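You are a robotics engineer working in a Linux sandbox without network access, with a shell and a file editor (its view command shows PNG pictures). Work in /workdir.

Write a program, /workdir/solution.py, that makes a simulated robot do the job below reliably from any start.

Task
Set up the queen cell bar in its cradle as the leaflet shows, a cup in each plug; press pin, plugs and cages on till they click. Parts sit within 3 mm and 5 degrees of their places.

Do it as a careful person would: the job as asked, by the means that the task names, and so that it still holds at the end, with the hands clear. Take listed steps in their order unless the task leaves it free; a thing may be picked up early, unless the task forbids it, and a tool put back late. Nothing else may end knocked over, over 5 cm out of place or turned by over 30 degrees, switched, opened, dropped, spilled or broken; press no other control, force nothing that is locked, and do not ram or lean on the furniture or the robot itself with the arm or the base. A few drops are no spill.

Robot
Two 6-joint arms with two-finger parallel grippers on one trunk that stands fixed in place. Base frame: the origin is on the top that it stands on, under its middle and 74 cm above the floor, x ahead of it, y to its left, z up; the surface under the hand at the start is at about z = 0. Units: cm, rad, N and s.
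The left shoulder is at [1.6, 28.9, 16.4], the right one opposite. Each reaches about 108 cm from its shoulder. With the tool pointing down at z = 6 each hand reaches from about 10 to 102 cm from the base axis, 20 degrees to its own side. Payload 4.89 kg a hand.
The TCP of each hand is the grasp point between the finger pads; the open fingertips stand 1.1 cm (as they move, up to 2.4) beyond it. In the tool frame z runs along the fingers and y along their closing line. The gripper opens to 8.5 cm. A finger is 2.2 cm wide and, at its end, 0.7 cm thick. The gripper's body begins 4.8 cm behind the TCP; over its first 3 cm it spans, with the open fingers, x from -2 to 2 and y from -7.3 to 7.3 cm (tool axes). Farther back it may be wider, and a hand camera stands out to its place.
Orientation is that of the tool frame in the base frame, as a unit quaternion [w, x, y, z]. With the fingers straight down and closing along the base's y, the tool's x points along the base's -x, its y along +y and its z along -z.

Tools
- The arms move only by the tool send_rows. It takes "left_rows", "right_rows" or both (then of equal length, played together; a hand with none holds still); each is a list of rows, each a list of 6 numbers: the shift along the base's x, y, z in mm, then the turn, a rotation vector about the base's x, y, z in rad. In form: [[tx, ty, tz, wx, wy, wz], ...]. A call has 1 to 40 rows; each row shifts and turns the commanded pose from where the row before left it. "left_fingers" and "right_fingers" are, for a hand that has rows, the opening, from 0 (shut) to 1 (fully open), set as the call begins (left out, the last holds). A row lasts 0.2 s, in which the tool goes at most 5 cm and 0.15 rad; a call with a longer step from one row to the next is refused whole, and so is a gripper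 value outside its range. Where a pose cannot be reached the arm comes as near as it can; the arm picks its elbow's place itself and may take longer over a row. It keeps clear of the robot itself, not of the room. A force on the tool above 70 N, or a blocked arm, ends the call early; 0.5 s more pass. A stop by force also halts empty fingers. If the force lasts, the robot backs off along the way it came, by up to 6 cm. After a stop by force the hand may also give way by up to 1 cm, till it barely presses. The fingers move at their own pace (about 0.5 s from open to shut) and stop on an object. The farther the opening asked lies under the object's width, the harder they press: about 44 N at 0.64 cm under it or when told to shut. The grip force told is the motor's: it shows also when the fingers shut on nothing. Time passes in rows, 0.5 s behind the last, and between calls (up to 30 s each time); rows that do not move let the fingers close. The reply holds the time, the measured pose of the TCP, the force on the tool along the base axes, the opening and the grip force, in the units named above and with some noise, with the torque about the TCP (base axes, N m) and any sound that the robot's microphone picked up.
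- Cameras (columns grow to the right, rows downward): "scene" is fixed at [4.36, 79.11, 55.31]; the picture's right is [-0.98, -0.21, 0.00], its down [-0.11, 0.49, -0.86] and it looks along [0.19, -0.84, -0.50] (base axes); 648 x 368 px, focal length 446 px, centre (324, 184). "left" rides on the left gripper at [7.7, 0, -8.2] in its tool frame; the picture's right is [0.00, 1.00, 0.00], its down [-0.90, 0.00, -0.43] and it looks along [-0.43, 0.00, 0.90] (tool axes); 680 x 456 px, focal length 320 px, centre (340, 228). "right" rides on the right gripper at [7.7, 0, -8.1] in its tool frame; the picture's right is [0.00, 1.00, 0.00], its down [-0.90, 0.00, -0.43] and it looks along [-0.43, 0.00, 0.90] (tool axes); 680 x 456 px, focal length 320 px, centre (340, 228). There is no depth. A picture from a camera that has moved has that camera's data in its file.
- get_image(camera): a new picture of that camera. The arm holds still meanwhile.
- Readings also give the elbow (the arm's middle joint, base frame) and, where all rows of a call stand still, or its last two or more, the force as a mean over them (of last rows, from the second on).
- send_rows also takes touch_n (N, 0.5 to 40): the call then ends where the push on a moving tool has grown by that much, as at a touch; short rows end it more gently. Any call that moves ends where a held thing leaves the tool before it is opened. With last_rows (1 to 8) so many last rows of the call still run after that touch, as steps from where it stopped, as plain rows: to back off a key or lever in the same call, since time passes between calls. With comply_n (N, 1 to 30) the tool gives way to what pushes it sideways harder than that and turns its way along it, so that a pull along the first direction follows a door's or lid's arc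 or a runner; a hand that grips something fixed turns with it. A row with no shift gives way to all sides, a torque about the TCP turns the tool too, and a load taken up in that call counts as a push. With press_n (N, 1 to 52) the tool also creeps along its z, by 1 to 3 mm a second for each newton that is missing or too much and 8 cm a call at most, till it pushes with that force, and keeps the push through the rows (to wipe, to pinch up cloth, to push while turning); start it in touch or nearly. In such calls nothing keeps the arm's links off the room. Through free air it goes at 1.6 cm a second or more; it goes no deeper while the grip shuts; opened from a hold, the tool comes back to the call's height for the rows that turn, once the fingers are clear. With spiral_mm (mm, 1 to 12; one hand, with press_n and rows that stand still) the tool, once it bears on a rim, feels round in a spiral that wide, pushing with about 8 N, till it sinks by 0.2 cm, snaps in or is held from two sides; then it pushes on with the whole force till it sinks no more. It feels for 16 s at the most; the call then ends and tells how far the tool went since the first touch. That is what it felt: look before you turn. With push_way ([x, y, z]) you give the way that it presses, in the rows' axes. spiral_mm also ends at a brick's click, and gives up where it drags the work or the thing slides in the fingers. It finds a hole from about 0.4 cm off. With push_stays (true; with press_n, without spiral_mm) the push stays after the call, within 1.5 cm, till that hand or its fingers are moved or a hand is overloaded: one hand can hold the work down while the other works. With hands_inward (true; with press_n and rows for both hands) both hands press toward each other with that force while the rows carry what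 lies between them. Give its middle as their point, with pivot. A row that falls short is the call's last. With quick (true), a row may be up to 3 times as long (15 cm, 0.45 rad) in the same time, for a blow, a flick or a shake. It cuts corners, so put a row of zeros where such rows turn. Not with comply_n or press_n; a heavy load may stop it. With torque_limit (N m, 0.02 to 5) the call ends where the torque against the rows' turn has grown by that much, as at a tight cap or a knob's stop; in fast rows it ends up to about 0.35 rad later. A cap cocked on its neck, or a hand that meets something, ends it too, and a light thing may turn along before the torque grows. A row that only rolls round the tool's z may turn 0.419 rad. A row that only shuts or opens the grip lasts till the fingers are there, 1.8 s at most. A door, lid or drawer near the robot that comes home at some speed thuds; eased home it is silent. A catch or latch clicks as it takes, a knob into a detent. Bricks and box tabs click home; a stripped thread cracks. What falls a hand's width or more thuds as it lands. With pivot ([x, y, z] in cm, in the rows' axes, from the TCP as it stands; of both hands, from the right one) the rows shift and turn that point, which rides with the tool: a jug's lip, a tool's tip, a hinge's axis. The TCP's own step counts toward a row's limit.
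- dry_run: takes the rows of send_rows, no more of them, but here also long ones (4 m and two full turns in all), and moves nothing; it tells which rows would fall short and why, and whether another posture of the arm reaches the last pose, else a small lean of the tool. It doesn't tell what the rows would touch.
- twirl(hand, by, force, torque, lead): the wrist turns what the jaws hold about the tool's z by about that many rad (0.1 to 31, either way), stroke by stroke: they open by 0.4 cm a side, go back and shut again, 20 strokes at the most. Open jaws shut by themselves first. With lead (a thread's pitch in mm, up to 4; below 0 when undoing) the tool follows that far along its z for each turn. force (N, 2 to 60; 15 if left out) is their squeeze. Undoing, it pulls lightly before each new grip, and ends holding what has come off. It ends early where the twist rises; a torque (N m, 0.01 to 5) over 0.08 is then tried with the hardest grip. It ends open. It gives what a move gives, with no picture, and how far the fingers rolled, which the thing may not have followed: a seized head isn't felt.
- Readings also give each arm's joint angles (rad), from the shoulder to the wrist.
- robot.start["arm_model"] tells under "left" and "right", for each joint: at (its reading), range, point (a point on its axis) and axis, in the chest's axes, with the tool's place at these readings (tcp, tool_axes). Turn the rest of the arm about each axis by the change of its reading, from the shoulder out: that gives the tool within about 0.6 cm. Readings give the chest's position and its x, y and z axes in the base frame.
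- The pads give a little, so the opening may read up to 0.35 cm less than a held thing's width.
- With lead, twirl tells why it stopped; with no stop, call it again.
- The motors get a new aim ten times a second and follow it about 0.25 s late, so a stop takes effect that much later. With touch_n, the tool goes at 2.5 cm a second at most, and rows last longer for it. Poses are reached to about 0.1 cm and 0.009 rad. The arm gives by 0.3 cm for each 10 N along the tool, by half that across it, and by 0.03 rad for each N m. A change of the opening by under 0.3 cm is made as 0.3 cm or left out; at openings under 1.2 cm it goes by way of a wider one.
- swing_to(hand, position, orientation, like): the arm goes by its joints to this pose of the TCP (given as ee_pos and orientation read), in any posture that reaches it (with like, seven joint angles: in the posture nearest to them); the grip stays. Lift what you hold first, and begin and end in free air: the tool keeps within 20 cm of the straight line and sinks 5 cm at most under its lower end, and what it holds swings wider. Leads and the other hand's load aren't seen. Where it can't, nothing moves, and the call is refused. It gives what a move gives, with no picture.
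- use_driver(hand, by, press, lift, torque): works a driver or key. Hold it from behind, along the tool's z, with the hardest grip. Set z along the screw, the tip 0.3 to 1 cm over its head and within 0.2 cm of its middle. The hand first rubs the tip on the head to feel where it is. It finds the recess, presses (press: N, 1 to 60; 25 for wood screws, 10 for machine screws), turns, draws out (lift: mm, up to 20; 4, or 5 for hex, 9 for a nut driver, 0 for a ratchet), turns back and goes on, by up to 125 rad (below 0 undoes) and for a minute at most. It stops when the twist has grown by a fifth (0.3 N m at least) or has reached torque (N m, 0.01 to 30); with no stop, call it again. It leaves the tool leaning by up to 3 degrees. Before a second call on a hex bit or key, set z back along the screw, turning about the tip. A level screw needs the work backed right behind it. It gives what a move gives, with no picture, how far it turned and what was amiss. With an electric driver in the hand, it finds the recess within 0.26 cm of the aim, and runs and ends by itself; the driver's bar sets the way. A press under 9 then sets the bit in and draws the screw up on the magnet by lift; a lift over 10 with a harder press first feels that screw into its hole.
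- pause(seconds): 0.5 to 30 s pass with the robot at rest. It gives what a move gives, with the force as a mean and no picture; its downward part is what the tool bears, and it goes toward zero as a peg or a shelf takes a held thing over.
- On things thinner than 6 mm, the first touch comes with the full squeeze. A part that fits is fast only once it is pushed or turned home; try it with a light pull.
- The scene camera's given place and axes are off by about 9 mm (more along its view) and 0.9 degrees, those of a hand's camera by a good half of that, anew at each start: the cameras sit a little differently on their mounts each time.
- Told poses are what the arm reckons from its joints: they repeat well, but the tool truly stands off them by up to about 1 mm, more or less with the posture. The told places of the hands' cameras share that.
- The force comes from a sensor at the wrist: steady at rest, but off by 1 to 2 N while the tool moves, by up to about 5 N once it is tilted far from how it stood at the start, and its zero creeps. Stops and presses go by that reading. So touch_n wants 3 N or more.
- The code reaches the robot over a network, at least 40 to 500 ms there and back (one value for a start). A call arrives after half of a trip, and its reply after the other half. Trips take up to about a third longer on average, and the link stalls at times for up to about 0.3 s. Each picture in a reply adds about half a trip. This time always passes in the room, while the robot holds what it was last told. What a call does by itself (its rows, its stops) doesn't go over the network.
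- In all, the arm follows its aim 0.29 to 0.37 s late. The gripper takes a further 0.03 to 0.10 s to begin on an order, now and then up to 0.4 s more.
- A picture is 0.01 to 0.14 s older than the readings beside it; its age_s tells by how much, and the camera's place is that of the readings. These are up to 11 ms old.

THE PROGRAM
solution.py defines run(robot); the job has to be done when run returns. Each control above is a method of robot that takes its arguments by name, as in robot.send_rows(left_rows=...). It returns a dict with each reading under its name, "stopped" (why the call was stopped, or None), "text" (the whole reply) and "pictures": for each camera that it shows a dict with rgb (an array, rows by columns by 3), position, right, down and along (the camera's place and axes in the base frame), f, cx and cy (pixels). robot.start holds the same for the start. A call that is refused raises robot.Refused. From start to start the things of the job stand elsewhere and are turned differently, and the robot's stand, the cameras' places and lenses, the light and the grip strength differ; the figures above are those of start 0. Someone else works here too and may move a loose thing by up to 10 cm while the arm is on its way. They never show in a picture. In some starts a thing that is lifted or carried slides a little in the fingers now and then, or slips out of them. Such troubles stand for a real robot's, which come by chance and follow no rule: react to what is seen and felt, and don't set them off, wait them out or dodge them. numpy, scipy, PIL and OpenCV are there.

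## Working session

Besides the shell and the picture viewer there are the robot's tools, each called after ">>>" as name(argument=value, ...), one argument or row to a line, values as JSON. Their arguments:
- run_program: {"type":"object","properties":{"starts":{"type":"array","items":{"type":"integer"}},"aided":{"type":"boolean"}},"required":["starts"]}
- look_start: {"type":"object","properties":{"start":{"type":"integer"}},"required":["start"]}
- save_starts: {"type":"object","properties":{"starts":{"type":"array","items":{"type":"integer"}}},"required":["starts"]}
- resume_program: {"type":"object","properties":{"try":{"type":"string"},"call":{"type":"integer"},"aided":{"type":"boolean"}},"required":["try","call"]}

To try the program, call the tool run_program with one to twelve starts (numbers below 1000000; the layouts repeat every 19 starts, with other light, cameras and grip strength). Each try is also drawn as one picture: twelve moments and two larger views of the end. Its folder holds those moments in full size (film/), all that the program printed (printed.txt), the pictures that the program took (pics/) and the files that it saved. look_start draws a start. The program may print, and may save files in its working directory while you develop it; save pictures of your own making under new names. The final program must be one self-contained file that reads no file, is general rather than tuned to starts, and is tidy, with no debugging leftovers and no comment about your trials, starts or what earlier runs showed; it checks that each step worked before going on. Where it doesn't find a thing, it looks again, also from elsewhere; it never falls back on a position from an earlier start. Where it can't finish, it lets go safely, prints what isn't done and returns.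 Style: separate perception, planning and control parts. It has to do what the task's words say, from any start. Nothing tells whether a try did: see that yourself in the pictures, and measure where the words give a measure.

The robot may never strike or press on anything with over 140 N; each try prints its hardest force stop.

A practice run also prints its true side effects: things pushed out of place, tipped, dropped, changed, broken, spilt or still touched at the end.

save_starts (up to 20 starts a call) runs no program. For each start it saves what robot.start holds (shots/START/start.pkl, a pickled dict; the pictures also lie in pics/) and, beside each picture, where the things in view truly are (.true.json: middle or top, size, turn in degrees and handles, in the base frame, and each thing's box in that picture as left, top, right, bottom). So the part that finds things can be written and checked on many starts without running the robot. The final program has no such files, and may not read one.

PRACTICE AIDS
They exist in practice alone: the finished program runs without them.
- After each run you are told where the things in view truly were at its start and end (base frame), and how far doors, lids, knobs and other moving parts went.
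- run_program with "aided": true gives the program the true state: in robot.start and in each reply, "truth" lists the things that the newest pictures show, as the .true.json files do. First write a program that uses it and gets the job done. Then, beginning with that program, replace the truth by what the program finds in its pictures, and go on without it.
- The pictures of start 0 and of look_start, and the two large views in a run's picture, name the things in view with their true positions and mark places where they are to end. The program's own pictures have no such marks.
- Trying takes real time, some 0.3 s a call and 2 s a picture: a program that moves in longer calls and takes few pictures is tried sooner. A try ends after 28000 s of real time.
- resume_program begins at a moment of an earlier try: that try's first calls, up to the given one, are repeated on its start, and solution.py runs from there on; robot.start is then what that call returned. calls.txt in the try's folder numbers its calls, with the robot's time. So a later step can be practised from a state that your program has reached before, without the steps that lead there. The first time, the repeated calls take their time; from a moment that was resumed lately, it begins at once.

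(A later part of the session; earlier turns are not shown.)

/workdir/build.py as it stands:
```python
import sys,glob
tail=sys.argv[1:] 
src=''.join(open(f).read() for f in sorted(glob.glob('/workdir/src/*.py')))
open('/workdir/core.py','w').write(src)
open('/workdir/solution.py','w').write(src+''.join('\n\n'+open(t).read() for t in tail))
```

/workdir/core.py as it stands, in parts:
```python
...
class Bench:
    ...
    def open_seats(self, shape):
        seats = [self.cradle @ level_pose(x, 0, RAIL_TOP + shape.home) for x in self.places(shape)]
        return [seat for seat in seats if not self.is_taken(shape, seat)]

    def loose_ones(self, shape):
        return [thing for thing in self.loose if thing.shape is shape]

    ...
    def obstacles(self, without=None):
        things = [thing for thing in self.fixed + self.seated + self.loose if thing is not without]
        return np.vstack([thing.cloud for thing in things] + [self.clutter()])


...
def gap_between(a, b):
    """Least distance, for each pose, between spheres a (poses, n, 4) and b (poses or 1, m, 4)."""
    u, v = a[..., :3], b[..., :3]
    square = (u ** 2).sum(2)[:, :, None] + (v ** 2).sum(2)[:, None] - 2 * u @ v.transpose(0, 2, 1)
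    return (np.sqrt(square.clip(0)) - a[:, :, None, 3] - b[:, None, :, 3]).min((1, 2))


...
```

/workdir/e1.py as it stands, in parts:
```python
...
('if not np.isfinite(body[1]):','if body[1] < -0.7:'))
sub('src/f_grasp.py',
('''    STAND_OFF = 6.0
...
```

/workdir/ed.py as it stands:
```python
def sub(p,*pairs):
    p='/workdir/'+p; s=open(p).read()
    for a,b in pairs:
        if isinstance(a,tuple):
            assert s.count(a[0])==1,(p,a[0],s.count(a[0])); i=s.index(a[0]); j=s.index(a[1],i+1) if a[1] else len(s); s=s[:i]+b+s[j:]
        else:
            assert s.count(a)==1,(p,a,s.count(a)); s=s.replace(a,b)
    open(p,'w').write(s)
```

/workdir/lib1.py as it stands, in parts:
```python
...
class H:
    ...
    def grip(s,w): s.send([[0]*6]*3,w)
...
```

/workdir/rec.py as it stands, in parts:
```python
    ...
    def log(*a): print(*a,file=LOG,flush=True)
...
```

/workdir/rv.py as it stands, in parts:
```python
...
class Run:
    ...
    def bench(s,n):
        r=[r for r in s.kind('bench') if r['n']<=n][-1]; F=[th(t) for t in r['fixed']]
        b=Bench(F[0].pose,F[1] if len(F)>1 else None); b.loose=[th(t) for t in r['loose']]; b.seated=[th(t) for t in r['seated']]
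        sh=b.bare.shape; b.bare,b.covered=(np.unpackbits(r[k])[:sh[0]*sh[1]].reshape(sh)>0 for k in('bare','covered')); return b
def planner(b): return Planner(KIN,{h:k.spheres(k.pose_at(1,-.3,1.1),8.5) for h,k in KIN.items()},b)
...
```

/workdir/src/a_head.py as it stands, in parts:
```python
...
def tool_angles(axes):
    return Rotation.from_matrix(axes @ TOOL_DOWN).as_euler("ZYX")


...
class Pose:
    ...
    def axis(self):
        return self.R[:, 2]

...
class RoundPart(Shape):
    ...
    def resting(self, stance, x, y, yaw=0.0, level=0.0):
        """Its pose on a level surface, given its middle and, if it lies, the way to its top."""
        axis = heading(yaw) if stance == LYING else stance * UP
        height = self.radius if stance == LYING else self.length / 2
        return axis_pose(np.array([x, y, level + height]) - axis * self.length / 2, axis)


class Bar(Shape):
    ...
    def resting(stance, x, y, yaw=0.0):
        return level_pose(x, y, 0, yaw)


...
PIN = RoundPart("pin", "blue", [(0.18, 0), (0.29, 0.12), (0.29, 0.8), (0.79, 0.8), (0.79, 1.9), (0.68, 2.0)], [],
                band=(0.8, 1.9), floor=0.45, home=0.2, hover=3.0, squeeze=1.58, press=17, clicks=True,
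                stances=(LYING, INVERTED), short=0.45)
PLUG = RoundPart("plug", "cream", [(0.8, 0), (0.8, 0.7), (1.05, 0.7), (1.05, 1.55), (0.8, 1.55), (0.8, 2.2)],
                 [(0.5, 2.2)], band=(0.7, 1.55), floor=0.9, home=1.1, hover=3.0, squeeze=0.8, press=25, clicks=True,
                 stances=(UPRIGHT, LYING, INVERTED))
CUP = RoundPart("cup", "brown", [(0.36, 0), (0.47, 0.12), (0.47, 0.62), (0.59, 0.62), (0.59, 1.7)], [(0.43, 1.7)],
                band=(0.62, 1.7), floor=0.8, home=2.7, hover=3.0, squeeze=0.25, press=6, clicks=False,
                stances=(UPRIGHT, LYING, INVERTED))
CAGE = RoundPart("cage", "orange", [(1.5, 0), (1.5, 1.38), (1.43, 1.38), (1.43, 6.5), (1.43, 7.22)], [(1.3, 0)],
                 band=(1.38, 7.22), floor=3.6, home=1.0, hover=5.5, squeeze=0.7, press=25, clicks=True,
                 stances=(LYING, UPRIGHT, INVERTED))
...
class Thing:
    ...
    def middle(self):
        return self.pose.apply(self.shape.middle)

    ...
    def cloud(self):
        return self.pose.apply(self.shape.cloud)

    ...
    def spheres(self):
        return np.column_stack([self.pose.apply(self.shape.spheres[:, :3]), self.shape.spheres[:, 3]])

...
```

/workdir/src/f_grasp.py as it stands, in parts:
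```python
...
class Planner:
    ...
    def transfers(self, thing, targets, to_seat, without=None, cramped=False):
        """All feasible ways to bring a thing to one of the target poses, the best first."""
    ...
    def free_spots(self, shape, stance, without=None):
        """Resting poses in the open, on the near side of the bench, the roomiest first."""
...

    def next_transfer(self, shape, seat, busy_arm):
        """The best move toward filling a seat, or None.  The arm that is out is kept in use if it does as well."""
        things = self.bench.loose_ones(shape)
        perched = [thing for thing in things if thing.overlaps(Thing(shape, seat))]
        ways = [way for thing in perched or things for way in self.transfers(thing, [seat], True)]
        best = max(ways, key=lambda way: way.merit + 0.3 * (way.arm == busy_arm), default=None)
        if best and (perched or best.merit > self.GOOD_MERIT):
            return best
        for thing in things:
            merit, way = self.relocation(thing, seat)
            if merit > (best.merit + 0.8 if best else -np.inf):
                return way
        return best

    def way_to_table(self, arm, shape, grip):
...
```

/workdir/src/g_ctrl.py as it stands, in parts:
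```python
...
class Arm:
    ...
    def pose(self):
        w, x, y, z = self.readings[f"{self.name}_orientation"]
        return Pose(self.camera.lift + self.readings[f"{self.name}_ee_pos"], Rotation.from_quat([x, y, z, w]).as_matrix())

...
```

```bash
cd /workdir && cat > e2.py <<'E'
from ed import sub
sub('src/f_grasp.py',
('''    def next_transfer(''','''    def clearing(self, thing):
        """A move to the open table that makes room round a hemmed-in thing: of itself, or else of a neighbour."""
        points = self.bench.obstacles(thing)
        if cKDTree(points[:, :2]).query(thing.cloud[:, :2])[0].min() > 4 and 14 < thing.middle[0] < 54:
            return None
        gaps = {other: gap_between(thing.spheres[None], other.spheres[None])[0] for other in self.bench.loose}
        for other in sorted((other for other in gaps if gaps[other] < 5), key=gaps.get):
            for cramped in (False, True):
                spots = self.free_spots(other.shape, other.stance, other)
                if spots and (ways := self.transfers(other, spots, False, None, cramped)):
                    return ways[0]
        return None

    def next_transfer('''),
('''                return way
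        return best
''','''                return way
        return best or next(filter(None, map(self.clearing, things)), None)
'''))
E
python e2.py && python build.py rec.py && cat rv.py | head -40 && cat > t15.py <<'E'
from rv import *
ang=lambda p:np.degrees(tool_angles(p.R)).round()[:2]
def show(w): return w and f'{w.arm} {w.thing.shape.name} seat={w.to_seat} m={w.merit:.2f} g={w.grip.merit:.2f} w={w.grip.width} pick {ang(w.pick.pose@w.grip.tool)} {w.pick.merit:.2f} o={w.pick.opening:.1f} place {ang(w.place.pose@w.grip.tool)} {w.place.merit:.2f} -> st {round(w.place.pose.axis[2])} at {w.place.pose.p}'
R=Run('018_start17')
ns=[r['n'] for r in R.recs if r['kind']=='bench'] if hasattr(R,'recs') else None
b=R.bench(28); P=planner(b); print([(t.shape.name,t.middle,t.stance) for t in b.loose_ones(PIN)],len(b.seated))
t=time.time(); print(show(P.next_transfer(PIN,b.open_seats(PIN)[0],'left')),time.time()-t)
for shape in (PIN,PLUG,CUP,CAGE):
    for st in shape.stances:
        if st==shape.stances[0]: continue
        b=R.bench(28); P=planner(b); b.loose=[t for t in b.loose if t.shape is not shape]
        b.loose.append(Thing(shape,shape.resting(st,24,10,0.7)))
        for k in range(3):
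            t=time.time(); w=P.next_transfer(shape,b.open_seats(shape)[0],'left'); print(shape.name,st,k,show(w),round(time.time()-t,1))
            if not w or w.to_seat: break
            b.loose.remove(w.thing); b.loose.append(Thing(w.thing.shape,w.place.pose))
E
python t15.py
```

```text
from devlib import *
SH={s.name:s for s in (BAR,PIN,PLUG,CUP,CAGE,CRADLE)}; SH['leaflet']=LEAFLET
def th(t): return Thing(SH[t[0]],Pose(t[1],t[2]),t[3])
class Run:
    def __init__(s,d):
        s.d=d=glob.glob(f'/workdir/runs/{d}*')[0]; s.R=[]
        f=open(d+'/rec.pkl','rb')
        while True:
            try: s.R.append(pickle.load(f))
            except Exception: break
        s.files=[x for x in sorted(glob.glob(d+'/pics/*.png'),key=lambda x:int(os.path.basename(x).split('_')[0])) if not os.path.basename(x).startswith('000')]
        s.V={r['n']:r for r in s.R if r['kind']=='view'}
    def view(s,n):
        r=s.V[n]; last=[x for x in s.V.values() if x['hand']==r['hand']][-1]['cam']
        c=Camera(); c.correction=Pose(last[0],last[1]); c.lift=last[2]; c.table_tone=last[3]
        rgb=cv2.imread(s.files[n-1])[:,:,::-1].copy()
        v=View(dict(r['pic'],rgb=rgb),c,Pose(*r['tool']),r['opening'],r['spheres']); v.rgb=rgb; v.truth=r['truth']; v.n=n; return v
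    def kind(s,k): return [r for r in s.R if r['kind']==k]
    def bench(s,n):
        r=[r for r in s.kind('bench') if r['n']<=n][-1]; F=[th(t) for t in r['fixed']]
        b=Bench(F[0].pose,F[1] if len(F)>1 else None); b.loose=[th(t) for t in r['loose']]; b.seated=[th(t) for t in r['seated']]
        sh=b.bare.shape; b.bare,b.covered=(np.unpackbits(r[k])[:sh[0]*sh[1]].reshape(sh)>0 for k in('bare','covered')); return b
def planner(b): return Planner(KIN,{h:k.spheres(k.pose_at(1,-.3,1.1),8.5) for h,k in KIN.items()},b)
def label(im,t): cv2.putText(im,t,(3,14),0,.5,(0,255,255),1); return im
def auto(v,things,size=360):
    w=max(30,min(220,.75*v.scale_at(things[0].middle)*max(2.5,getattr(things[0].shape,'length',29)))); return zoom(v,things,w=w,s=size/2/w)
if __name__=='__main__':
    R=Run(sys.argv[1]); ims=[]
    for n in map(int,sys.argv[2:]):
        v=R.view(abs(n)); L=[r for r in R.R if r['kind'].startswith('locate') and r['n']==n]
        if L: ims+=[label(auto(v,[th(L[0]['thing'])],456),f'#{n} guess'),label(auto(v,[th(L[0]['found'])],456),f"fit {L[0]['support']:.2f}")]
        else: ims.append(label(bgr(v),f'#{abs(n)}'))
    mont(ims,'v/m.jpg',min(len(ims),4 if ims[0].shape[1]<500 else 3))Traceback (most recent call last):
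  File "/workdir/t15.py", line 6, in <module>
    b=R.bench(28); P=planner(b); print([(t.shape.name,t.middle,t.stance) for t in b.loose_ones(PIN)],len(b.seated))
  File "/workdir/rv.py", line 22, in bench
    sh=b.bare.shape; b.bare,b.covered=(np.unpackbits(r[k])[:sh[0]*sh[1]].reshape(sh)>0 for k in('bare','covered')); return b
                     ^^^^^^^^^^^^^^^^
  File "/workdir/rv.py", line 22, in <genexpr>
    sh=b.bare.shape; b.bare,b.covered=(np.unpackbits(r[k])[:sh[0]*sh[1]].reshape(sh)>0 for k in('bare','covered')); return b
                                       ~~~~~~~~~~~~~~~~~~~~~~~~~~~~~~~~~~~~~~~~~^^^^
ValueError: cannot reshape array of size 98800 into shape (260,450)
```

>>> run_program(
  starts=[13,17,7,12,20,21,22,23],
  aided=true,
)

```text
start 13: the program ran to its end; ended at 246 s after 105 calls; force stops 0; side effects: none; picture: runs/021_start13/film.png
truly, at the start (base frame, cm): cell bar middle [12.6, -24.2, 0.9], turned -148.0 degrees; cup plug middle [24.5, 19.7, 1.1], turned 65.0 degrees; queen cage middle [42.6, -49.2, 1.5], turned -167.0 degrees; cup plug middle [62.9, 18.4, 1.1], turned 103.0 degrees; queen cage middle [35.6, -35.2, 1.5], turned 161.0 degrees; cup plug middle [46.8, 19.5, 1.1], turned 45.0 degrees; queen cage middle [39.6, -41.0, 1.5], turned -177.0 degrees; cup plug middle [18.4, 0.5, 1.1], turned 151.0 degrees; queen cage middle [53.6, -54.0, 1.5], turned -3.0 degrees; year pin middle [44.7, -21.7, 0.8], turned -85.0 degrees; leaflet middle [58.6, -15.8, 13.3], turned -88.0 degrees
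truly, at the end (base frame, cm): cell bar middle [12.6, -24.2, 0.9], turned -148.0 degrees; cell cup middle [12.1, -4.5, 0.9], turned 71.0 degrees; cell cup middle [23.9, -2.5, 0.9], turned -74.0 degrees; cell cup middle [33.1, 37.0, 0.9], turned -16.0 degrees; cell cup middle [18.0, 16.3, 0.9], turned 8.0 degrees; cup plug middle [24.5, 19.7, 1.1], turned 65.0 degrees; queen cage middle [42.6, -49.2, 1.5], turned -167.0 degrees; cup plug middle [62.9, 18.4, 1.1], turned 103.0 degrees; queen cage middle [35.6, -35.2, 1.5], turned 161.0 degrees; cup plug middle [46.8, 19.5, 1.1], turned 45.0 degrees; queen cage middle [39.6, -41.0, 1.5], turned -177.0 degrees; cup plug middle [18.4, 0.5, 1.1], turned 151.0 degrees; queen cage middle [53.6, -54.0, 1.5], turned -3.0 degrees; year pin middle [44.7, -21.7, 0.8], turned -85.0 degrees
The bar: no hand has room to take it.
The bar: no hand has room to take it.
The bar: no hand has room to take it.
The bar: no hand has room to take it.
The bar: no hand has room to take it.
The bar: no hand has room to take it.
The bar: no hand has room to take it.
The bar: no hand has room to take it.
The bar: no hand has room to take it.
The bar: no hand has room to take it.
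The bar: no hand has room to take it.
The bar: no hand has room to take it.
Stopping: a bar could not be seated.
Not seated: 1 x bar, 1 x pin, 4 x plug, 4 x cup, 4 x cage.

start 17: the program ran to its end; ended at 903 s after 536 calls; force stops 0; side effects: none; picture: runs/021_start17/film.png
truly, at the start (base frame, cm): cell bar middle [16.6, -16.3, 0.9], turned 34.0 degrees; cell cup middle [34.8, 3.7, 0.9], turned 74.0 degrees; cell cup middle [58.9, 9.7, 0.9], turned 46.0 degrees; cell cup middle [31.7, 16.5, 0.9], turned 7.0 degrees; cell cup middle [17.8, 13.5, 0.9], turned -110.0 degrees; cup plug middle [48.7, 8.4, 1.1], turned -104.0 degrees; queen cage middle [28.6, -68.7, 1.5], turned -156.0 degrees; cup plug middle [35.3, 23.2, 1.1], turned 5.0 degrees; queen cage middle [38.4, -51.7, 1.5], turned 14.0 degrees; cup plug middle [29.5, 10.5, 1.1], turned -26.0 degrees; queen cage middle [46.6, -17.0, 1.5], turned 109.0 degrees; cup plug middle [47.3, -24.7, 1.1], turned 138.0 degrees; queen cage middle [45.8, -38.1, 1.5], turned 46.0 degrees; year pin middle [47.4, -47.2, 0.8], turned 103.0 degrees; leaflet middle [64.5, -19.8, 13.3], turned -91.0 degrees
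truly, at the end (base frame, cm): cell bar middle [37.5, -20.0, 3.5], turned 90.0 degrees; queen cage middle [37.5, -29.5, 7.2], turned -46.0 degrees; queen cage middle [37.5, -23.5, 7.2], turned 44.0 degrees; queen cage middle [37.5, -16.5, 7.2], turned 45.0 degrees; cup plug middle [37.5, -10.5, 4.8], turned 168.0 degrees; queen cage middle [37.5, -10.5, 7.2], turned 58.0 degrees; year pin middle [37.5, -20.0, 3.8], turned -79.0 degrees
The pin: the fingers shut to 0.00 cm on what should be 1.58 cm wide.
The cell bar is set up.

start 7: the program ran to its end; ended at 835 s after 452 calls; force stops 0; side effects: none; picture: runs/021_start7/film.png
truly, at the start (base frame, cm): cell bar middle [22.2, 19.7, 0.9], turned -100.0 degrees; cell cup middle [54.0, -8.7, 0.9], turned -116.0 degrees; cell cup middle [46.1, 4.1, 0.9], turned 126.0 degrees; cell cup middle [48.1, -1.0, 0.9], turned 98.0 degrees; cup plug middle [34.9, 25.4, 1.1], turned 143.0 degrees; queen cage middle [21.0, -11.1, 1.5], turned 29.0 degrees; cup plug middle [30.6, 1.9, 1.1], turned 93.0 degrees; queen cage middle [51.7, -16.3, 1.5], turned 134.0 degrees; cup plug middle [45.3, 32.3, 1.1], turned 29.0 degrees; queen cage middle [44.3, -7.2, 1.5], turned 64.0 degrees; cup plug middle [30.1, -18.9, 1.1], turned 163.0 degrees; queen cage middle [36.9, -41.6, 1.5], turned 167.0 degrees; year pin middle [50.8, -38.1, 0.8], turned 92.0 degrees; leaflet middle [68.1, -12.6, 13.3], turned -89.0 degrees; top bar middle [49.9, 50.5, 0.9], turned -90.0 degrees; top bar middle [44.6, 50.5, 0.9], turned -90.0 degrees
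truly, at the end (base frame, cm): cell bar middle [37.5, -10.0, 3.5], turned -90.0 degrees; cell cup middle [37.5, -0.5, 6.2], turned -86.0 degrees; cell cup middle [37.5, -6.5, 6.2], turned 127.0 degrees; cell cup middle [37.5, -19.6, 6.2], turned 83.0 degrees; queen cage middle [37.5, -13.5, 7.2], turned 163.0 degrees; cup plug middle [37.5, -0.5, 4.8], turned 138.0 degrees; queen cage middle [37.5, -19.5, 7.2], turned -41.0 degrees; cup plug middle [37.5, -6.5, 4.8], turned 44.0 degrees; queen cage middle [37.5, -6.5, 7.2], turned 32.0 degrees; cup plug middle [37.5, -13.5, 4.8], turned -137.0 degrees; queen cage middle [37.5, -0.5, 7.2], turned 59.0 degrees; year pin middle [37.5, -10.0, 3.8], turned -92.0 degrees
The cell bar is set up.

start 12: the program ran to its end; ended at 1002 s after 511 calls; force stops 0; side effects: none; picture: runs/021_start12/film.png
truly, at the start (base frame, cm): cell bar middle [44.1, -27.1, 0.9], turned -97.0 degrees; cell cup middle [8.7, -15.7, 0.9], turned 38.0 degrees; cell cup middle [21.0, -19.8, 0.9], turned -84.0 degrees; cell cup middle [22.7, -5.8, 0.9], turned -159.0 degrees; cell cup middle [16.0, -30.7, 0.9], turned -1.0 degrees; cup plug middle [35.5, 7.2, 1.1], turned 119.0 degrees; queen cage middle [12.4, -74.4, 1.5], turned 97.0 degrees; cup plug middle [17.6, -25.5, 1.1], turned 89.0 degrees; queen cage middle [14.7, -62.3, 1.5], turned 94.0 degrees; cup plug middle [25.8, -29.7, 1.1], turned -38.0 degrees; queen cage middle [17.0, -51.1, 1.5], turned -118.0 degrees; cup plug middle [47.7, 1.7, 1.1], turned 59.0 degrees; queen cage middle [43.9, -60.8, 1.5], turned -5.0 degrees; year pin middle [42.5, -50.1, 0.8], turned 49.0 degrees; top bar middle [44.9, 25.5, 0.9], turned -90.0 degrees; top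 bar middle [39.6, 25.5, 0.9], turned -90.0 degrees
truly, at the end (base frame, cm): cell bar middle [32.5, -35.0, 3.5], turned -90.0 degrees; cell cup middle [32.5, -31.5, 6.2], turned -23.0 degrees; cell cup middle [32.5, -44.5, 6.2], turned -144.0 degrees; cell cup middle [32.6, -25.5, 6.1], turned -91.0 degrees; queen cage middle [32.5, -38.5, 7.2], turned 62.0 degrees; cup plug middle [32.5, -25.5, 4.8], turned 14.0 degrees; queen cage middle [32.5, -31.5, 7.2], turned 27.0 degrees; cup plug middle [32.5, -44.5, 4.8], turned -83.0 degrees; queen cage middle [17.0, -51.1, 1.5], turned -118.0 degrees; cup plug middle [32.5, -38.5, 4.8], turned -45.0 degrees; queen cage middle [32.5, -44.5, 7.2], turned 59.0 degrees; year pin middle [32.5, -35.0, 3.8], turned -93.0 degrees
The cage: no hand has room to take it.
The cage: no hand has room to take it.
The cage: no hand has room to take it.
The cage: no hand has room to take it.
The cage: no hand has room to take it.
The cage: no hand has room to take it.
The cage: no hand has room to take it.
The cage: no hand has room to take it.
The cage: no hand has room to take it.
The cage: no hand has room to take it.
The cage: no hand has room to take it.
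The cage: no hand has room to take it.
Stopping: a cage could not be seated.
Not seated: 1 x cage.

start 20: the program ran to its end; ended at 1001 s after 554 calls; force stops 0; side effects: none; picture: runs/021_start20/film.png
truly, at the start (base frame, cm): cell bar middle [12.4, -19.2, 0.9], turned -163.0 degrees; cell cup middle [23.7, -0.8, 0.9], turned -51.0 degrees; cell cup middle [35.3, 13.5, 0.9], turned -173.0 degrees; cell cup middle [30.1, -22.3, 0.9], turned 59.0 degrees; cell cup middle [34.5, 21.2, 0.9], turned 53.0 degrees; cup plug middle [47.2, 19.4, 1.1], turned -22.0 degrees; queen cage middle [46.9, -44.6, 1.5], turned 159.0 degrees; cup plug middle [31.7, -13.8, 1.1], turned 36.0 degrees; queen cage middle [19.0, -30.2, 1.5], turned 70.0 degrees; cup plug middle [47.3, -2.1, 1.1], turned -142.0 degrees; queen cage middle [48.9, -57.2, 1.5], turned -11.0 degrees; cup plug middle [46.8, -28.5, 1.1], turned -84.0 degrees; queen cage middle [33.6, -38.4, 1.5], turned -19.0 degrees; year pin middle [20.4, -44.1, 0.8], turned -69.0 degrees; leaflet middle [66.0, -15.2, 13.3], turned -86.0 degrees
truly, at the end (base frame, cm): cell bar middle [37.5, -20.0, 3.5], turned 90.0 degrees; cell cup middle [37.5, -23.5, 6.2], turned -83.0 degrees; cell cup middle [37.5, -29.5, 6.2], turned 44.0 degrees; cell cup middle [37.5, -10.5, 6.2], turned 20.0 degrees; cup plug middle [37.5, -16.5, 4.8], turned 8.0 degrees; queen cage middle [37.5, -29.5, 7.2], turned -28.0 degrees; cup plug middle [37.5, -10.5, 4.8], turned 36.0 degrees; queen cage middle [37.5, -10.5, 7.2], turned -87.0 degrees; cup plug middle [37.5, -23.5, 4.8], turned -97.0 degrees; queen cage middle [37.5, -23.5, 7.2], turned 61.0 degrees; queen cage middle [37.5, -16.5, 7.2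], turned 88.0 degrees; year pin middle [37.5, -20.0, 3.8], turned -16.0 degrees
The pin: the fingers shut to 0.00 cm on what should be 1.58 cm wide.
The cage: the right arm was held up on its way.
The cell bar is set up.

start 21: the program ran to its end; ended at 2514 s after 1424 calls; force stops 0; side effects: none; picture: runs/021_start21/film.png
truly, at the start (base frame, cm): cell bar middle [29.5, -9.6, 0.9], turned -96.0 degrees; cell cup middle [35.2, 27.3, 0.9], turned 179.0 degrees; cell cup middle [50.7, 26.0, 0.9], turned 65.0 degrees; cup plug middle [26.0, 16.7, 1.1], turned 78.0 degrees; queen cage middle [23.8, -30.8, 1.5], turned 42.0 degrees; cup plug middle [25.6, 21.7, 1.1], turned -88.0 degrees; queen cage middle [18.8, -12.6, 1.5], turned 46.0 degrees; cup plug middle [20.6, -2.3, 1.1], turned 69.0 degrees; queen cage middle [22.8, -45.7, 1.5], turned -70.0 degrees; cup plug middle [45.3, 29.2, 1.1], turned -167.0 degrees; queen cage middle [43.0, -4.2, 1.5], turned 94.0 degrees; year pin middle [37.3, -39.1, 0.8], turned -56.0 degrees; leaflet middle [65.4, -2.3, 13.3], turned -91.0 degrees
truly, at the end (base frame, cm): 
The bar: the fingers shut to 1.81 cm on what should be 2.50 cm wide.
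The bar: it is not home yet.
The pin: it did not find its seat.
The pin: it did not find its seat.
The pin: it did not find its seat.
The pin: it did not find its seat.
The pin: it is not seen in its seat.
The pin: no hand has room to take it.
The pin: no hand has room to take it.
The pin: no hand has room to take it.
The pin: no hand has room to take it.
The pin: no hand has room to take it.
The pin: no hand has room to take it.
Stopping: a pin could not be seated.
Not seated: 1 x pin, 4 x plug, 4 x cup, 4 x cage.

start 22: the program ran to its end; ended at 409 s after 237 calls; force stops 0; side effects: none; picture: runs/021_start22/film.png
truly, at the start (base frame, cm): cell bar middle [43.5, -24.4, 0.9], turned -90.0 degrees; cell cup middle [42.9, 27.3, 0.9], turned 112.0 degrees; cup plug middle [2.7, 12.4, 1.1], turned 78.0 degrees; queen cage middle [33.0, -30.6, 1.5], turned 57.0 degrees; cup plug middle [52.0, 37.5, 1.1], turned -162.0 degrees; queen cage middle [10.4, -10.6, 1.5], turned -150.0 degrees; cup plug middle [29.2, 25.5, 1.1], turned 119.0 degrees; cup plug middle [43.9, -3.6, 1.1], turned 8.0 degrees; queen cage middle [19.3, -25.8, 1.5], turned 83.0 degrees; leaflet middle [58.5, -8.9, 13.3], turned -87.0 degrees
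truly, at the end (base frame, cm): cell bar middle [37.8, -8.0, 0.9], turned -90.0 degrees; cell cup middle [24.9, 21.4, 0.9], turned -162.0 degrees; cell cup middle [12.9, 11.0, 0.9], turned 135.0 degrees; cell cup middle [23.8, 1.9, 0.9], turned -137.0 degrees; cup plug middle [2.7, 12.4, 1.1], turned 78.0 degrees; queen cage middle [33.0, -30.6, 1.5], turned 57.0 degrees; cup plug middle [52.0, 37.5, 1.1], turned -162.0 degrees; queen cage middle [10.4, -10.6, 1.5], turned -150.0 degrees; cup plug middle [29.2, 25.5, 1.1], turned 119.0 degrees; queen cage middle [35.3, -48.1, 1.5], turned 115.0 degrees; cup plug middle [43.9, -3.6, 1.1], turned 8.0 degrees; queen cage middle [19.3, -25.8, 1.5], turned 83.0 degrees; year pin middle [25.8, -6.4, 0.8], turned 173.0 degrees
The bar: the left arm was held up on its way.
Stopping: no loose bar can be found.
Not seated: 1 x bar, 1 x pin, 4 x plug, 4 x cup, 4 x cage.

start 23: the program ran to its end; ended at 734 s after 448 calls; force stops 0; side effects: none; picture: runs/021_start23/film.png
truly, at the start (base frame, cm): cell bar middle [22.6, -12.1, 0.9], turned 62.0 degrees; cell cup middle [55.7, 19.1, 0.9], turned 100.0 degrees; cell cup middle [16.6, 8.1, 0.9], turned -32.0 degrees; cell cup middle [21.8, 34.0, 0.9], turned 35.0 degrees; cell cup middle [32.9, 31.1, 0.9], turned 75.0 degrees; cup plug middle [24.7, 5.6, 1.1], turned -41.0 degrees; queen cage middle [44.3, -16.1, 1.5], turned 60.0 degrees; cup plug middle [30.2, 9.2, 1.1], turned 129.0 degrees; cup plug middle [38.0, 25.7, 1.1], turned 116.0 degrees; queen cage middle [43.1, -28.8, 1.5], turned 12.0 degrees; cup plug middle [23.4, 15.5, 1.1], turned -111.0 degrees; queen cage middle [45.5, -38.7, 1.5], turned 172.0 degrees; year pin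 middle [24.9, -32.8, 0.8], turned -72.0 degrees; leaflet middle [63.9, -19.5, 13.3], turned -96.0 degrees
truly, at the end (base frame, cm): cell bar middle [37.5, -10.0, 3.5], turned 90.0 degrees; cell cup middle [37.5, -13.5, 6.2], turned -32.0 degrees; cell cup middle [37.5, -0.5, 6.2], turned 20.0 degrees; cell cup middle [37.6, -6.5, 6.2], turned 31.0 degrees; queen cage middle [37.5, -13.5, 7.2], turned 31.0 degrees; cup plug middle [37.5, -6.5, 4.8], turned 84.0 degrees; queen cage middle [37.5, -0.5, 7.2], turned 34.0 degrees; cup plug middle [37.5, -0.5, 4.8], turned 72.0 degrees; queen cage middle [37.5, -6.5, 7.2], turned -180.0 degrees; queen cage middle [37.5, -19.5, 7.2], turned -61.0 degrees; year pin middle [37.5, -10.0, 3.8], turned -91.0 degrees
The cell bar is set up.
```

```bash
cd /workdir && cat > lg.sh <<'E'
#!/bin/bash
# lg.sh run from to [width]
sed -n "$2,$3p" runs/$1/log.txt | sed -E 's/stopped in row [0-9]+ \([a-z]+ hand\): //; s/the force on the tool changed by as much as was asked.*/TOUCH/; s/.push_way.: .0, 0, -1.//; s/it sank and bears.*/SANK/; s/.the [a-z]+ tool went since the first touch.:/went/; s/    send//; s/(right|left) //; s/[{}'"'"']//g; s/([0-9]\.[0-9]{2})[0-9]+/\1/g' | cut -c1-${4:-220}
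E
chmod +x lg.sh; ./lg.sh 021_start22 1 30; echo; ./lg.sh 021_start21 1 62; grep -n -B7 -A3 "held up" runs/021_start20/log.txt | cut -c1-250
```

```text
calibrate 6 [32.53 -4.99  0.  ] 90.26 0.81 corr [ 0.37 -0.33 -0.58] lift [0.   0.   0.01]
calibrate 5 [32.55 -4.95  0.  ] 89.95 0.83 corr [ 0.36  0.09 -0.4 ] lift [0.   0.   0.01]
survey done 81.1 [bar, cage, cage, cage, cage, cup, cup, cup, cup, pin, plug, plug, plug, plug]
PLAN t=81.1 bar seat [32.54 -4.97  2.6 ] loose 1/14 0.1s seat at [ 43.49 -24.34   0.9 ] st 1 m=3.87 g=-0.00 w=2.5 pick [-90.   0.] 1.94 o=3.8 place [-90.   0.] 1.93 o=3.8
 94.3 left_fingers: 0.44 -> [32.31, -5.18, 11.12] F [1.2, -0.4, -0.6] w 3.81 0.0  
  locate_resting #20 bar off [ 0.06 -0.    0.   -0.    0.   -0.  ] sup 0.76 shown 0.91 0.1s err [0.05 0.06 0.  ] true [43.5, -24.4, 0.9] yaw -90.0 tilt 0 
 100.5 touch_n: 6 -> [43.53, -24.3, 3.48] F [0.7, 1.0, -0.1] w 3.81 0.0  
 102.3 touch_n: 5 -> [43.53, -24.31, 2.47] F [1.4, -0.1, 0.5] w 3.81 0.0  
 103.9 left_fingers: 0.21 -> [43.53, -24.31, 2.48] F [1.4, 0.0, 0.6] w 2.53 31.4  
 107.6  -> [32.55, -4.97, 8.05] F [1.7, -0.1, -0.6] w 1.65 0.1  the held thing left the tool; the commanded pose is now the measured one
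SETBACK 107.6 #20 the arm was held up on its way
SEARCH bar [array([32.54, -4.99,  8.06])]
 113.3 left_fingers: 1.0 -> [35.27, -9.63, 21.4] F [0.4, 1.6, -1.5] w 8.51 0.2  
END 409.2 59 cpu 110

calibrate 6 [37.48 -5.04  0.  ] 89.96 0.88 corr [ 0.05 -0.17 -0.02] lift [0.   0.   0.08]
calibrate 5 [37.5 -5.   0. ] 89.99 0.84 corr [-0.    0.26 -0.36] lift [0.   0.   0.03]
survey done 80.9 [bar, cage, cage, cage, cage, cup, cup, cup, cup, pin, plug, plug, plug, plug]
PLAN t=80.9 bar seat [37.49 -5.02  2.6 ] loose 1/14 0.1s seat at [29.55 -9.59  0.9 ] st 1 m=3.84 g=-0.00 w=2.5 pick [-96.   0.] 1.91 o=3.8 place [-90.   0.] 1.93 o=3.8
 91.8 left_fingers: 0.44 -> [37.24, -5.18, 11.13] F [0.2, 0.3, 0.0] w 3.79 0.1  
  locate_resting #20 bar off [ 0.    0.02 -0.    0.   -0.   -0.  ] sup 0.81 shown 0.91 0.1s err [ 0.05  0.03 -0.  ] true [29.5, -9.6, 0.9] yaw -96.0 tilt 0 
 97.8 touch_n: 6 -> [29.59, -9.54, 3.53] F [0.2, 0.2, 0.0] w 3.79 0.0  
 103.3 touch_n: 5 -> [29.56, -9.54, 2.65] F [0.3, -0.2, 0.4] w 3.79 0.2  TOUCH
 104.9 left_fingers: 0.21 -> [29.56, -9.54, 2.65] F [0.6, 0.0, -0.9] w 1.81 0.0  
SETBACK 104.9 #20 the fingers shut to 1.81 cm on what should be 2.50 cm wide
 106.4 left_fingers: 0.44 -> [29.56, -9.54, 2.65] F [0.5, 0.0, -1.0] w 3.79 0.0  
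SEARCH bar []
PLAN t=132.1 bar seat [37.49 -5.02  2.6 ] loose 1/14 0.1s seat at [25.29 -9.56  0.9 ] st 1 m=3.33 g=-0.28 w=2.5 pick [83.  0.] 1.93 o=3.8 place [90.  0.] 1.67 o=3.8
 135.5 right_fingers: 0.44 -> [25.43, -40.03, 27.33] F [0.5, -0.3, 0.2] w 3.79 0.1  
  locate_resting #24 bar off [-0.02 -0.04 -0.   -0.    0.    0.  ] sup 0.68 shown 0.74 0.1s err [-0.73 -5.91 -0.  ] true [26.0, -3.7, 0.9] yaw -97.0 tilt 0 
 142.8 touch_n: 6 -> [25.76, -6.13, 3.47] F [0.1, -0.1, 0.1] w 3.79 0.1  
 148.2 touch_n: 5 -> [25.74, -6.14, 2.45] F [0.5, -0.4, 0.4] w 3.79 0.0  
 149.4 touch_n: 5 -> [25.63, -6.19, 2.45] F [0.2, -0.3, 0.5] w 3.79 0.1  
 150.9 right_fingers: 0.21 -> [25.65, -6.19, 2.45] F [0.1, 0.0, 0.4] w 2.52 18.6  
  locate_held #25 bar off [-0.02  0.04 -0.02  0.    0.   -0.  ] sup 0.58 shown 0.70 0.3s err [ 0.   -5.95  0.05] true [37.4, 0.9, 6.5] yaw -90.0 tilt 0 GUESS err [ 0.02 -5.97  0.03] 
 158.9 touch_n: 4 -> [37.5, -1.63, 6.18] F [0.1, -0.6, -0.1] w 2.52 18.9  
 164.7 touch_n: 4 -> [37.43, -1.62, 5.49] F [0.0, -0.1, 0.6] w 2.48 18.2  TOUCH
 182.1 press_n: 11.7, , spiral_mm: 3 -> [37.51, -1.91, 5.23] F [1.9, -1.5, 7.5] w 2.52 18.6 went [0.06, -0.29, -0.23] 
 184.4 press_n: 11.7,  -> [37.49, -1.9, 5.22] F [1.2, -0.6, 10.2] w 2.48 18.9  
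 186.8 press_n: 15.3,  -> [37.48, -1.89, 4.9] F [1.1, -0.9, 12.5] w 2.48 18.0  
  press_home bar ok=True h=-0.15 clicked=False lateral [ 0.03 -0.31]
 189.2 right_fingers: 0.44 -> [37.47, -1.89, 4.9] F [0.3, -0.4, 0.2] w 3.79 0.0  
 197.1 right_fingers: 1.0 -> [27.26, -9.07, 9.8] F [0.4, -1.6, 0.3] w 8.48 0.1  
  locate_seated #26 bar off [-0.06 -0.15  0.13 -0.   -0.02 -0.  ] sup 0.55 shown 1.00 0.1s err [ 0.14 -5.7  -0.47] true [37.5, 0.6, 4.1] yaw -90.0 tilt 2 
  locate_seated #27 bar off [-0.09 -0.12  0.11  0.   -0.03  0.  ] sup 0.54 shown 1.00 0.1s err [ 0.11 -5.73 -0.49] true [37.5, 0.6, 4.1] yaw -90.0 tilt 2 
SETBACK 203.9 #27 it is not home yet
PLAN t=203.9 bar seat [37.49 -5.02  2.6 ] loose 1/14 0.1s seat at [37.64 -5.1   3.63] st 1 m=3.84 g=-0.00 w=2.5 pick [90. -1.] 1.92 o=3.8 place [90.  0.] 1.92 o=3.8
 206.2 right_fingers: 0.44 -> [35.89, -5.72, 15.99] F [0.2, -0.8, -0.2] w 3.79 0.1  
  locate_resting #28 bar off [-0.14  0.11  0.    0.   -0.    0.01] sup 0.51 shown 0.91 0.1s err [-0.   -5.59 -0.47] true [37.5, 0.6, 4.1] yaw -90.0 tilt 2 
 213.3 touch_n: 6 -> [37.49, -5.09, 6.21] F [0.8, -0.4, 0.2] w 3.79 0.1  
 218.8 touch_n: 5 -> [37.5, -5.07, 5.19] F [0.0, -0.7, 0.0] w 3.79 0.0  
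 220.3 right_fingers: 0.21 -> [37.5, -5.07, 5.2] F [-0.3, -0.5, 2.8] w 2.52 18.5  
  locate_held #29 bar off [ 0.11  0.01 -0.14  0.   -0.   -0.  ] sup 0.44 shown 0.69 0.3s err [-0.01 -5.71 -0.15] true [37.5, 0.6, 6.8] yaw -90.0 tilt 1 GUESS err [-0.01 -5.6  -0.29] 
 227.9 touch_n: 4 -> [37.46, -5.07, 6.22] F [0.2, -0.3, -0.2] w 2.52 18.9  
 230.6 touch_n: 4 -> [37.5, -5.07, 5.21] F [0.4, -0.1, 1.2] w 2.48 18.8  TOUCH
 232.9 press_n: 11.7,  -> [37.53, -5.05, 5.19] F [-1.3, -1.5, 10.7] w 2.48 19.2  
 235.3 press_n: 15.3,  -> [37.55, -5.02, 5.0] F [-0.2, -1.4, 13.1] w 2.48 18.3  
  press_home bar ok=True h=-0.07 clicked=False lateral [0.06 0.05]
 237.3 right_fingers: 0.44 -> [37.55, -5.03, 5.0] F [0.1, -0.4, 0.4] w 3.79 0.0  
 245.5 right_fingers: 1.0 -> [27.38, -9.03, 9.74] F [0.5, -1.5, 0.5] w 8.53 0.1  
  locate_seated #30 bar off [-0.02 -0.18  0.13  0.   -0.01 -0.01] sup 0.53 shown 1.00 0.1s err [ 0.17 -5.66 -0.47] true [37.5, 0.6, 4.1] yaw -90.0 tilt 2 
PLAN t=245.5 pin seat [37.49 -5.02  2.8 ] loose 1/13 0.7s seat at [ 37.32 -39.07   0.79] st 0 m=2.18 g=-1.06 w=1.58 pick [-57. -35.] 1.67 o=2.9 place [-90.  55.] 1.56 o=2.9
 257.3 left_fingers: 0.33 -> [8.61, 13.22, 60.16] F [0.4, -0.3, -1.0] w 2.88 0.2  
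  locate_resting #31 pin off [ 0. -0. -0.  0.  0.  0.] sup 0.73 shown 1.00 0.1s err [-0.03  0.03 -0.01] true [37.3, -39.1, 0.8] yaw -56.0 tilt 90 
 266.6 touch_n: 6 -> [36.32, -37.57, 3.64] F [0.2, -0.2, -0.4] w 2.88 0.1  
 270.9 touch_n: 5 -> [36.33, -37.59, 2.67] F [0.4, 0.2, -0.2] w 2.88 0.0  
 272.6 left_fingers: 0.0 -> [36.33, -37.58, 2.66] F [0.6, 0.1, -0.1] w 1.6 23.5  
  locate_held #32 pin off [-0.05  0.04 -0.01 -0.    0.1   0.  ] sup 0.65 shown 1.00 0.4s err [0.03 0.04 0.07] true [37.5, -5.1, 7.2] yaw -91.0 tilt 0 GUESS err [-0.01  0.    0.06] 
 285.4 touch_n: 4 -> [37.58, -6.92, 6.72] F [2.3, 1.3, -0.5] w 1.6 23.5  
 290.0 touch_n: 4 -> [37.54, -6.88, 6.72] F [2.1, 0.8, -0.7] w 1.6 23.4  TOUCH
 294.8 touch_n: 3 -> [37.97, -6.95, 6.69] F [2.0, 1.3, -0.1] w 1.6 24.1  TOUCH
 297.2 press_n: 3.7,  -> [37.98, -6.97, 6.68] F [2.0, 1.4, 2.6] w 1.6 24.0  
 301.8 touch_n: 3 -> [37.53, -6.88, 6.72] F [2.2, 1.2, -0.6] w 1.6 23.4  TOUCH
 304.1 press_n: 3.7,  -> [37.54, -6.91, 6.7] F [1.2, 1.7, 4.7] w 1.6 23.7  
 308.7 touch_n: 3 -> [37.68, -6.82, 6.71] F [1.2, 1.8, -0.3] w 1.6 23.9  TOUCH
 311.1 press_n: 3.7,  -> [37.68, -6.83, 6.71] F [1.5, 2.2, 2.1] w 1.6 24.5  
 315.8 touch_n: 3 -> [37.54, -6.75, 6.71] F [1.0, 0.5, -0.3] w 1.6 23.5  TOUCH
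179-PLAN t=732.2 cage seat [ 37.48 -23.45   3.6 ] loose 3/3 0.6s right seat at [ 18.9  -30.24   1.5 ] st 0 m=3.55 g=-0.10 w=2.86 pick [-108.  -35.] 1.72 o=4.2 place [30. 55.] 1.94 o=4.2
180-  locate_resting #58 cage off [-0. -0. -0.  0. -0.  0.] sup 0.70 shown 1.00 0.1s err [-0.06 -0.08 -0.  ] true [19.0, -30.2, 1.5] yaw 70.0 tilt 91 
181-    send 745.8 right {'touch_n': 6} -> [19.68, -28.14, 3.77] F [0.8, 0.6, 0.1] w 4.12 0.0 {} 
182-    send 751.6 right {'touch_n': 5} -> [19.67, -28.21, 2.79] F [1.0, 0.3, -0.6] w 4.12 0.0 {} 
183-    send 752.9 right {'touch_n': 5} -> [19.64, -28.11, 2.79] F [1.2, 0.4, -0.9] w 4.12 0.1 {} 
184-    send 754.6 right {'right_fingers': 0.25411764705882356} -> [19.64, -28.09, 2.78] F [0.9, 0.2, -0.4] w 2.92 23.2 {} 
185-    send 762.1 right {} -> [31.45, -24.81, 18.08] F [1.2, -0.4, 0.8] w 2.12 0.0 {'heard': 'thud'} stopped in row 15 (right hand): the held thing left the tool; the commanded pose is now the measured one
186:SETBACK 762.1 #58 the right arm was held up on its way
187-PLAN t=762.1 cage seat [ 37.48 -23.45   3.6 ] loose 2/2 0.3s right seat at [ 48.71 -56.99   1.5 ] st 0 m=3.48 g=-0.10 w=2.86 pick [170. -35.] 1.69 o=4.2 place [60. 55.] 1.89 o=4.2
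188-    send 770.4 right {'right_fingers': 0.4894117647058824} -> [50.88, -57.44, 8.69] F [1.1, 0.1, 1.1] w 4.12 0.0 {} 
189-  locate_resting #59 cage off [-0. -0. -0.  0.  0. -0.] sup 0.72 shown 1.00 0.1s err [-0.04  0.13 -0.  ] true [48.9, -57.2, 1.5] yaw -11.0 tilt 91 
```

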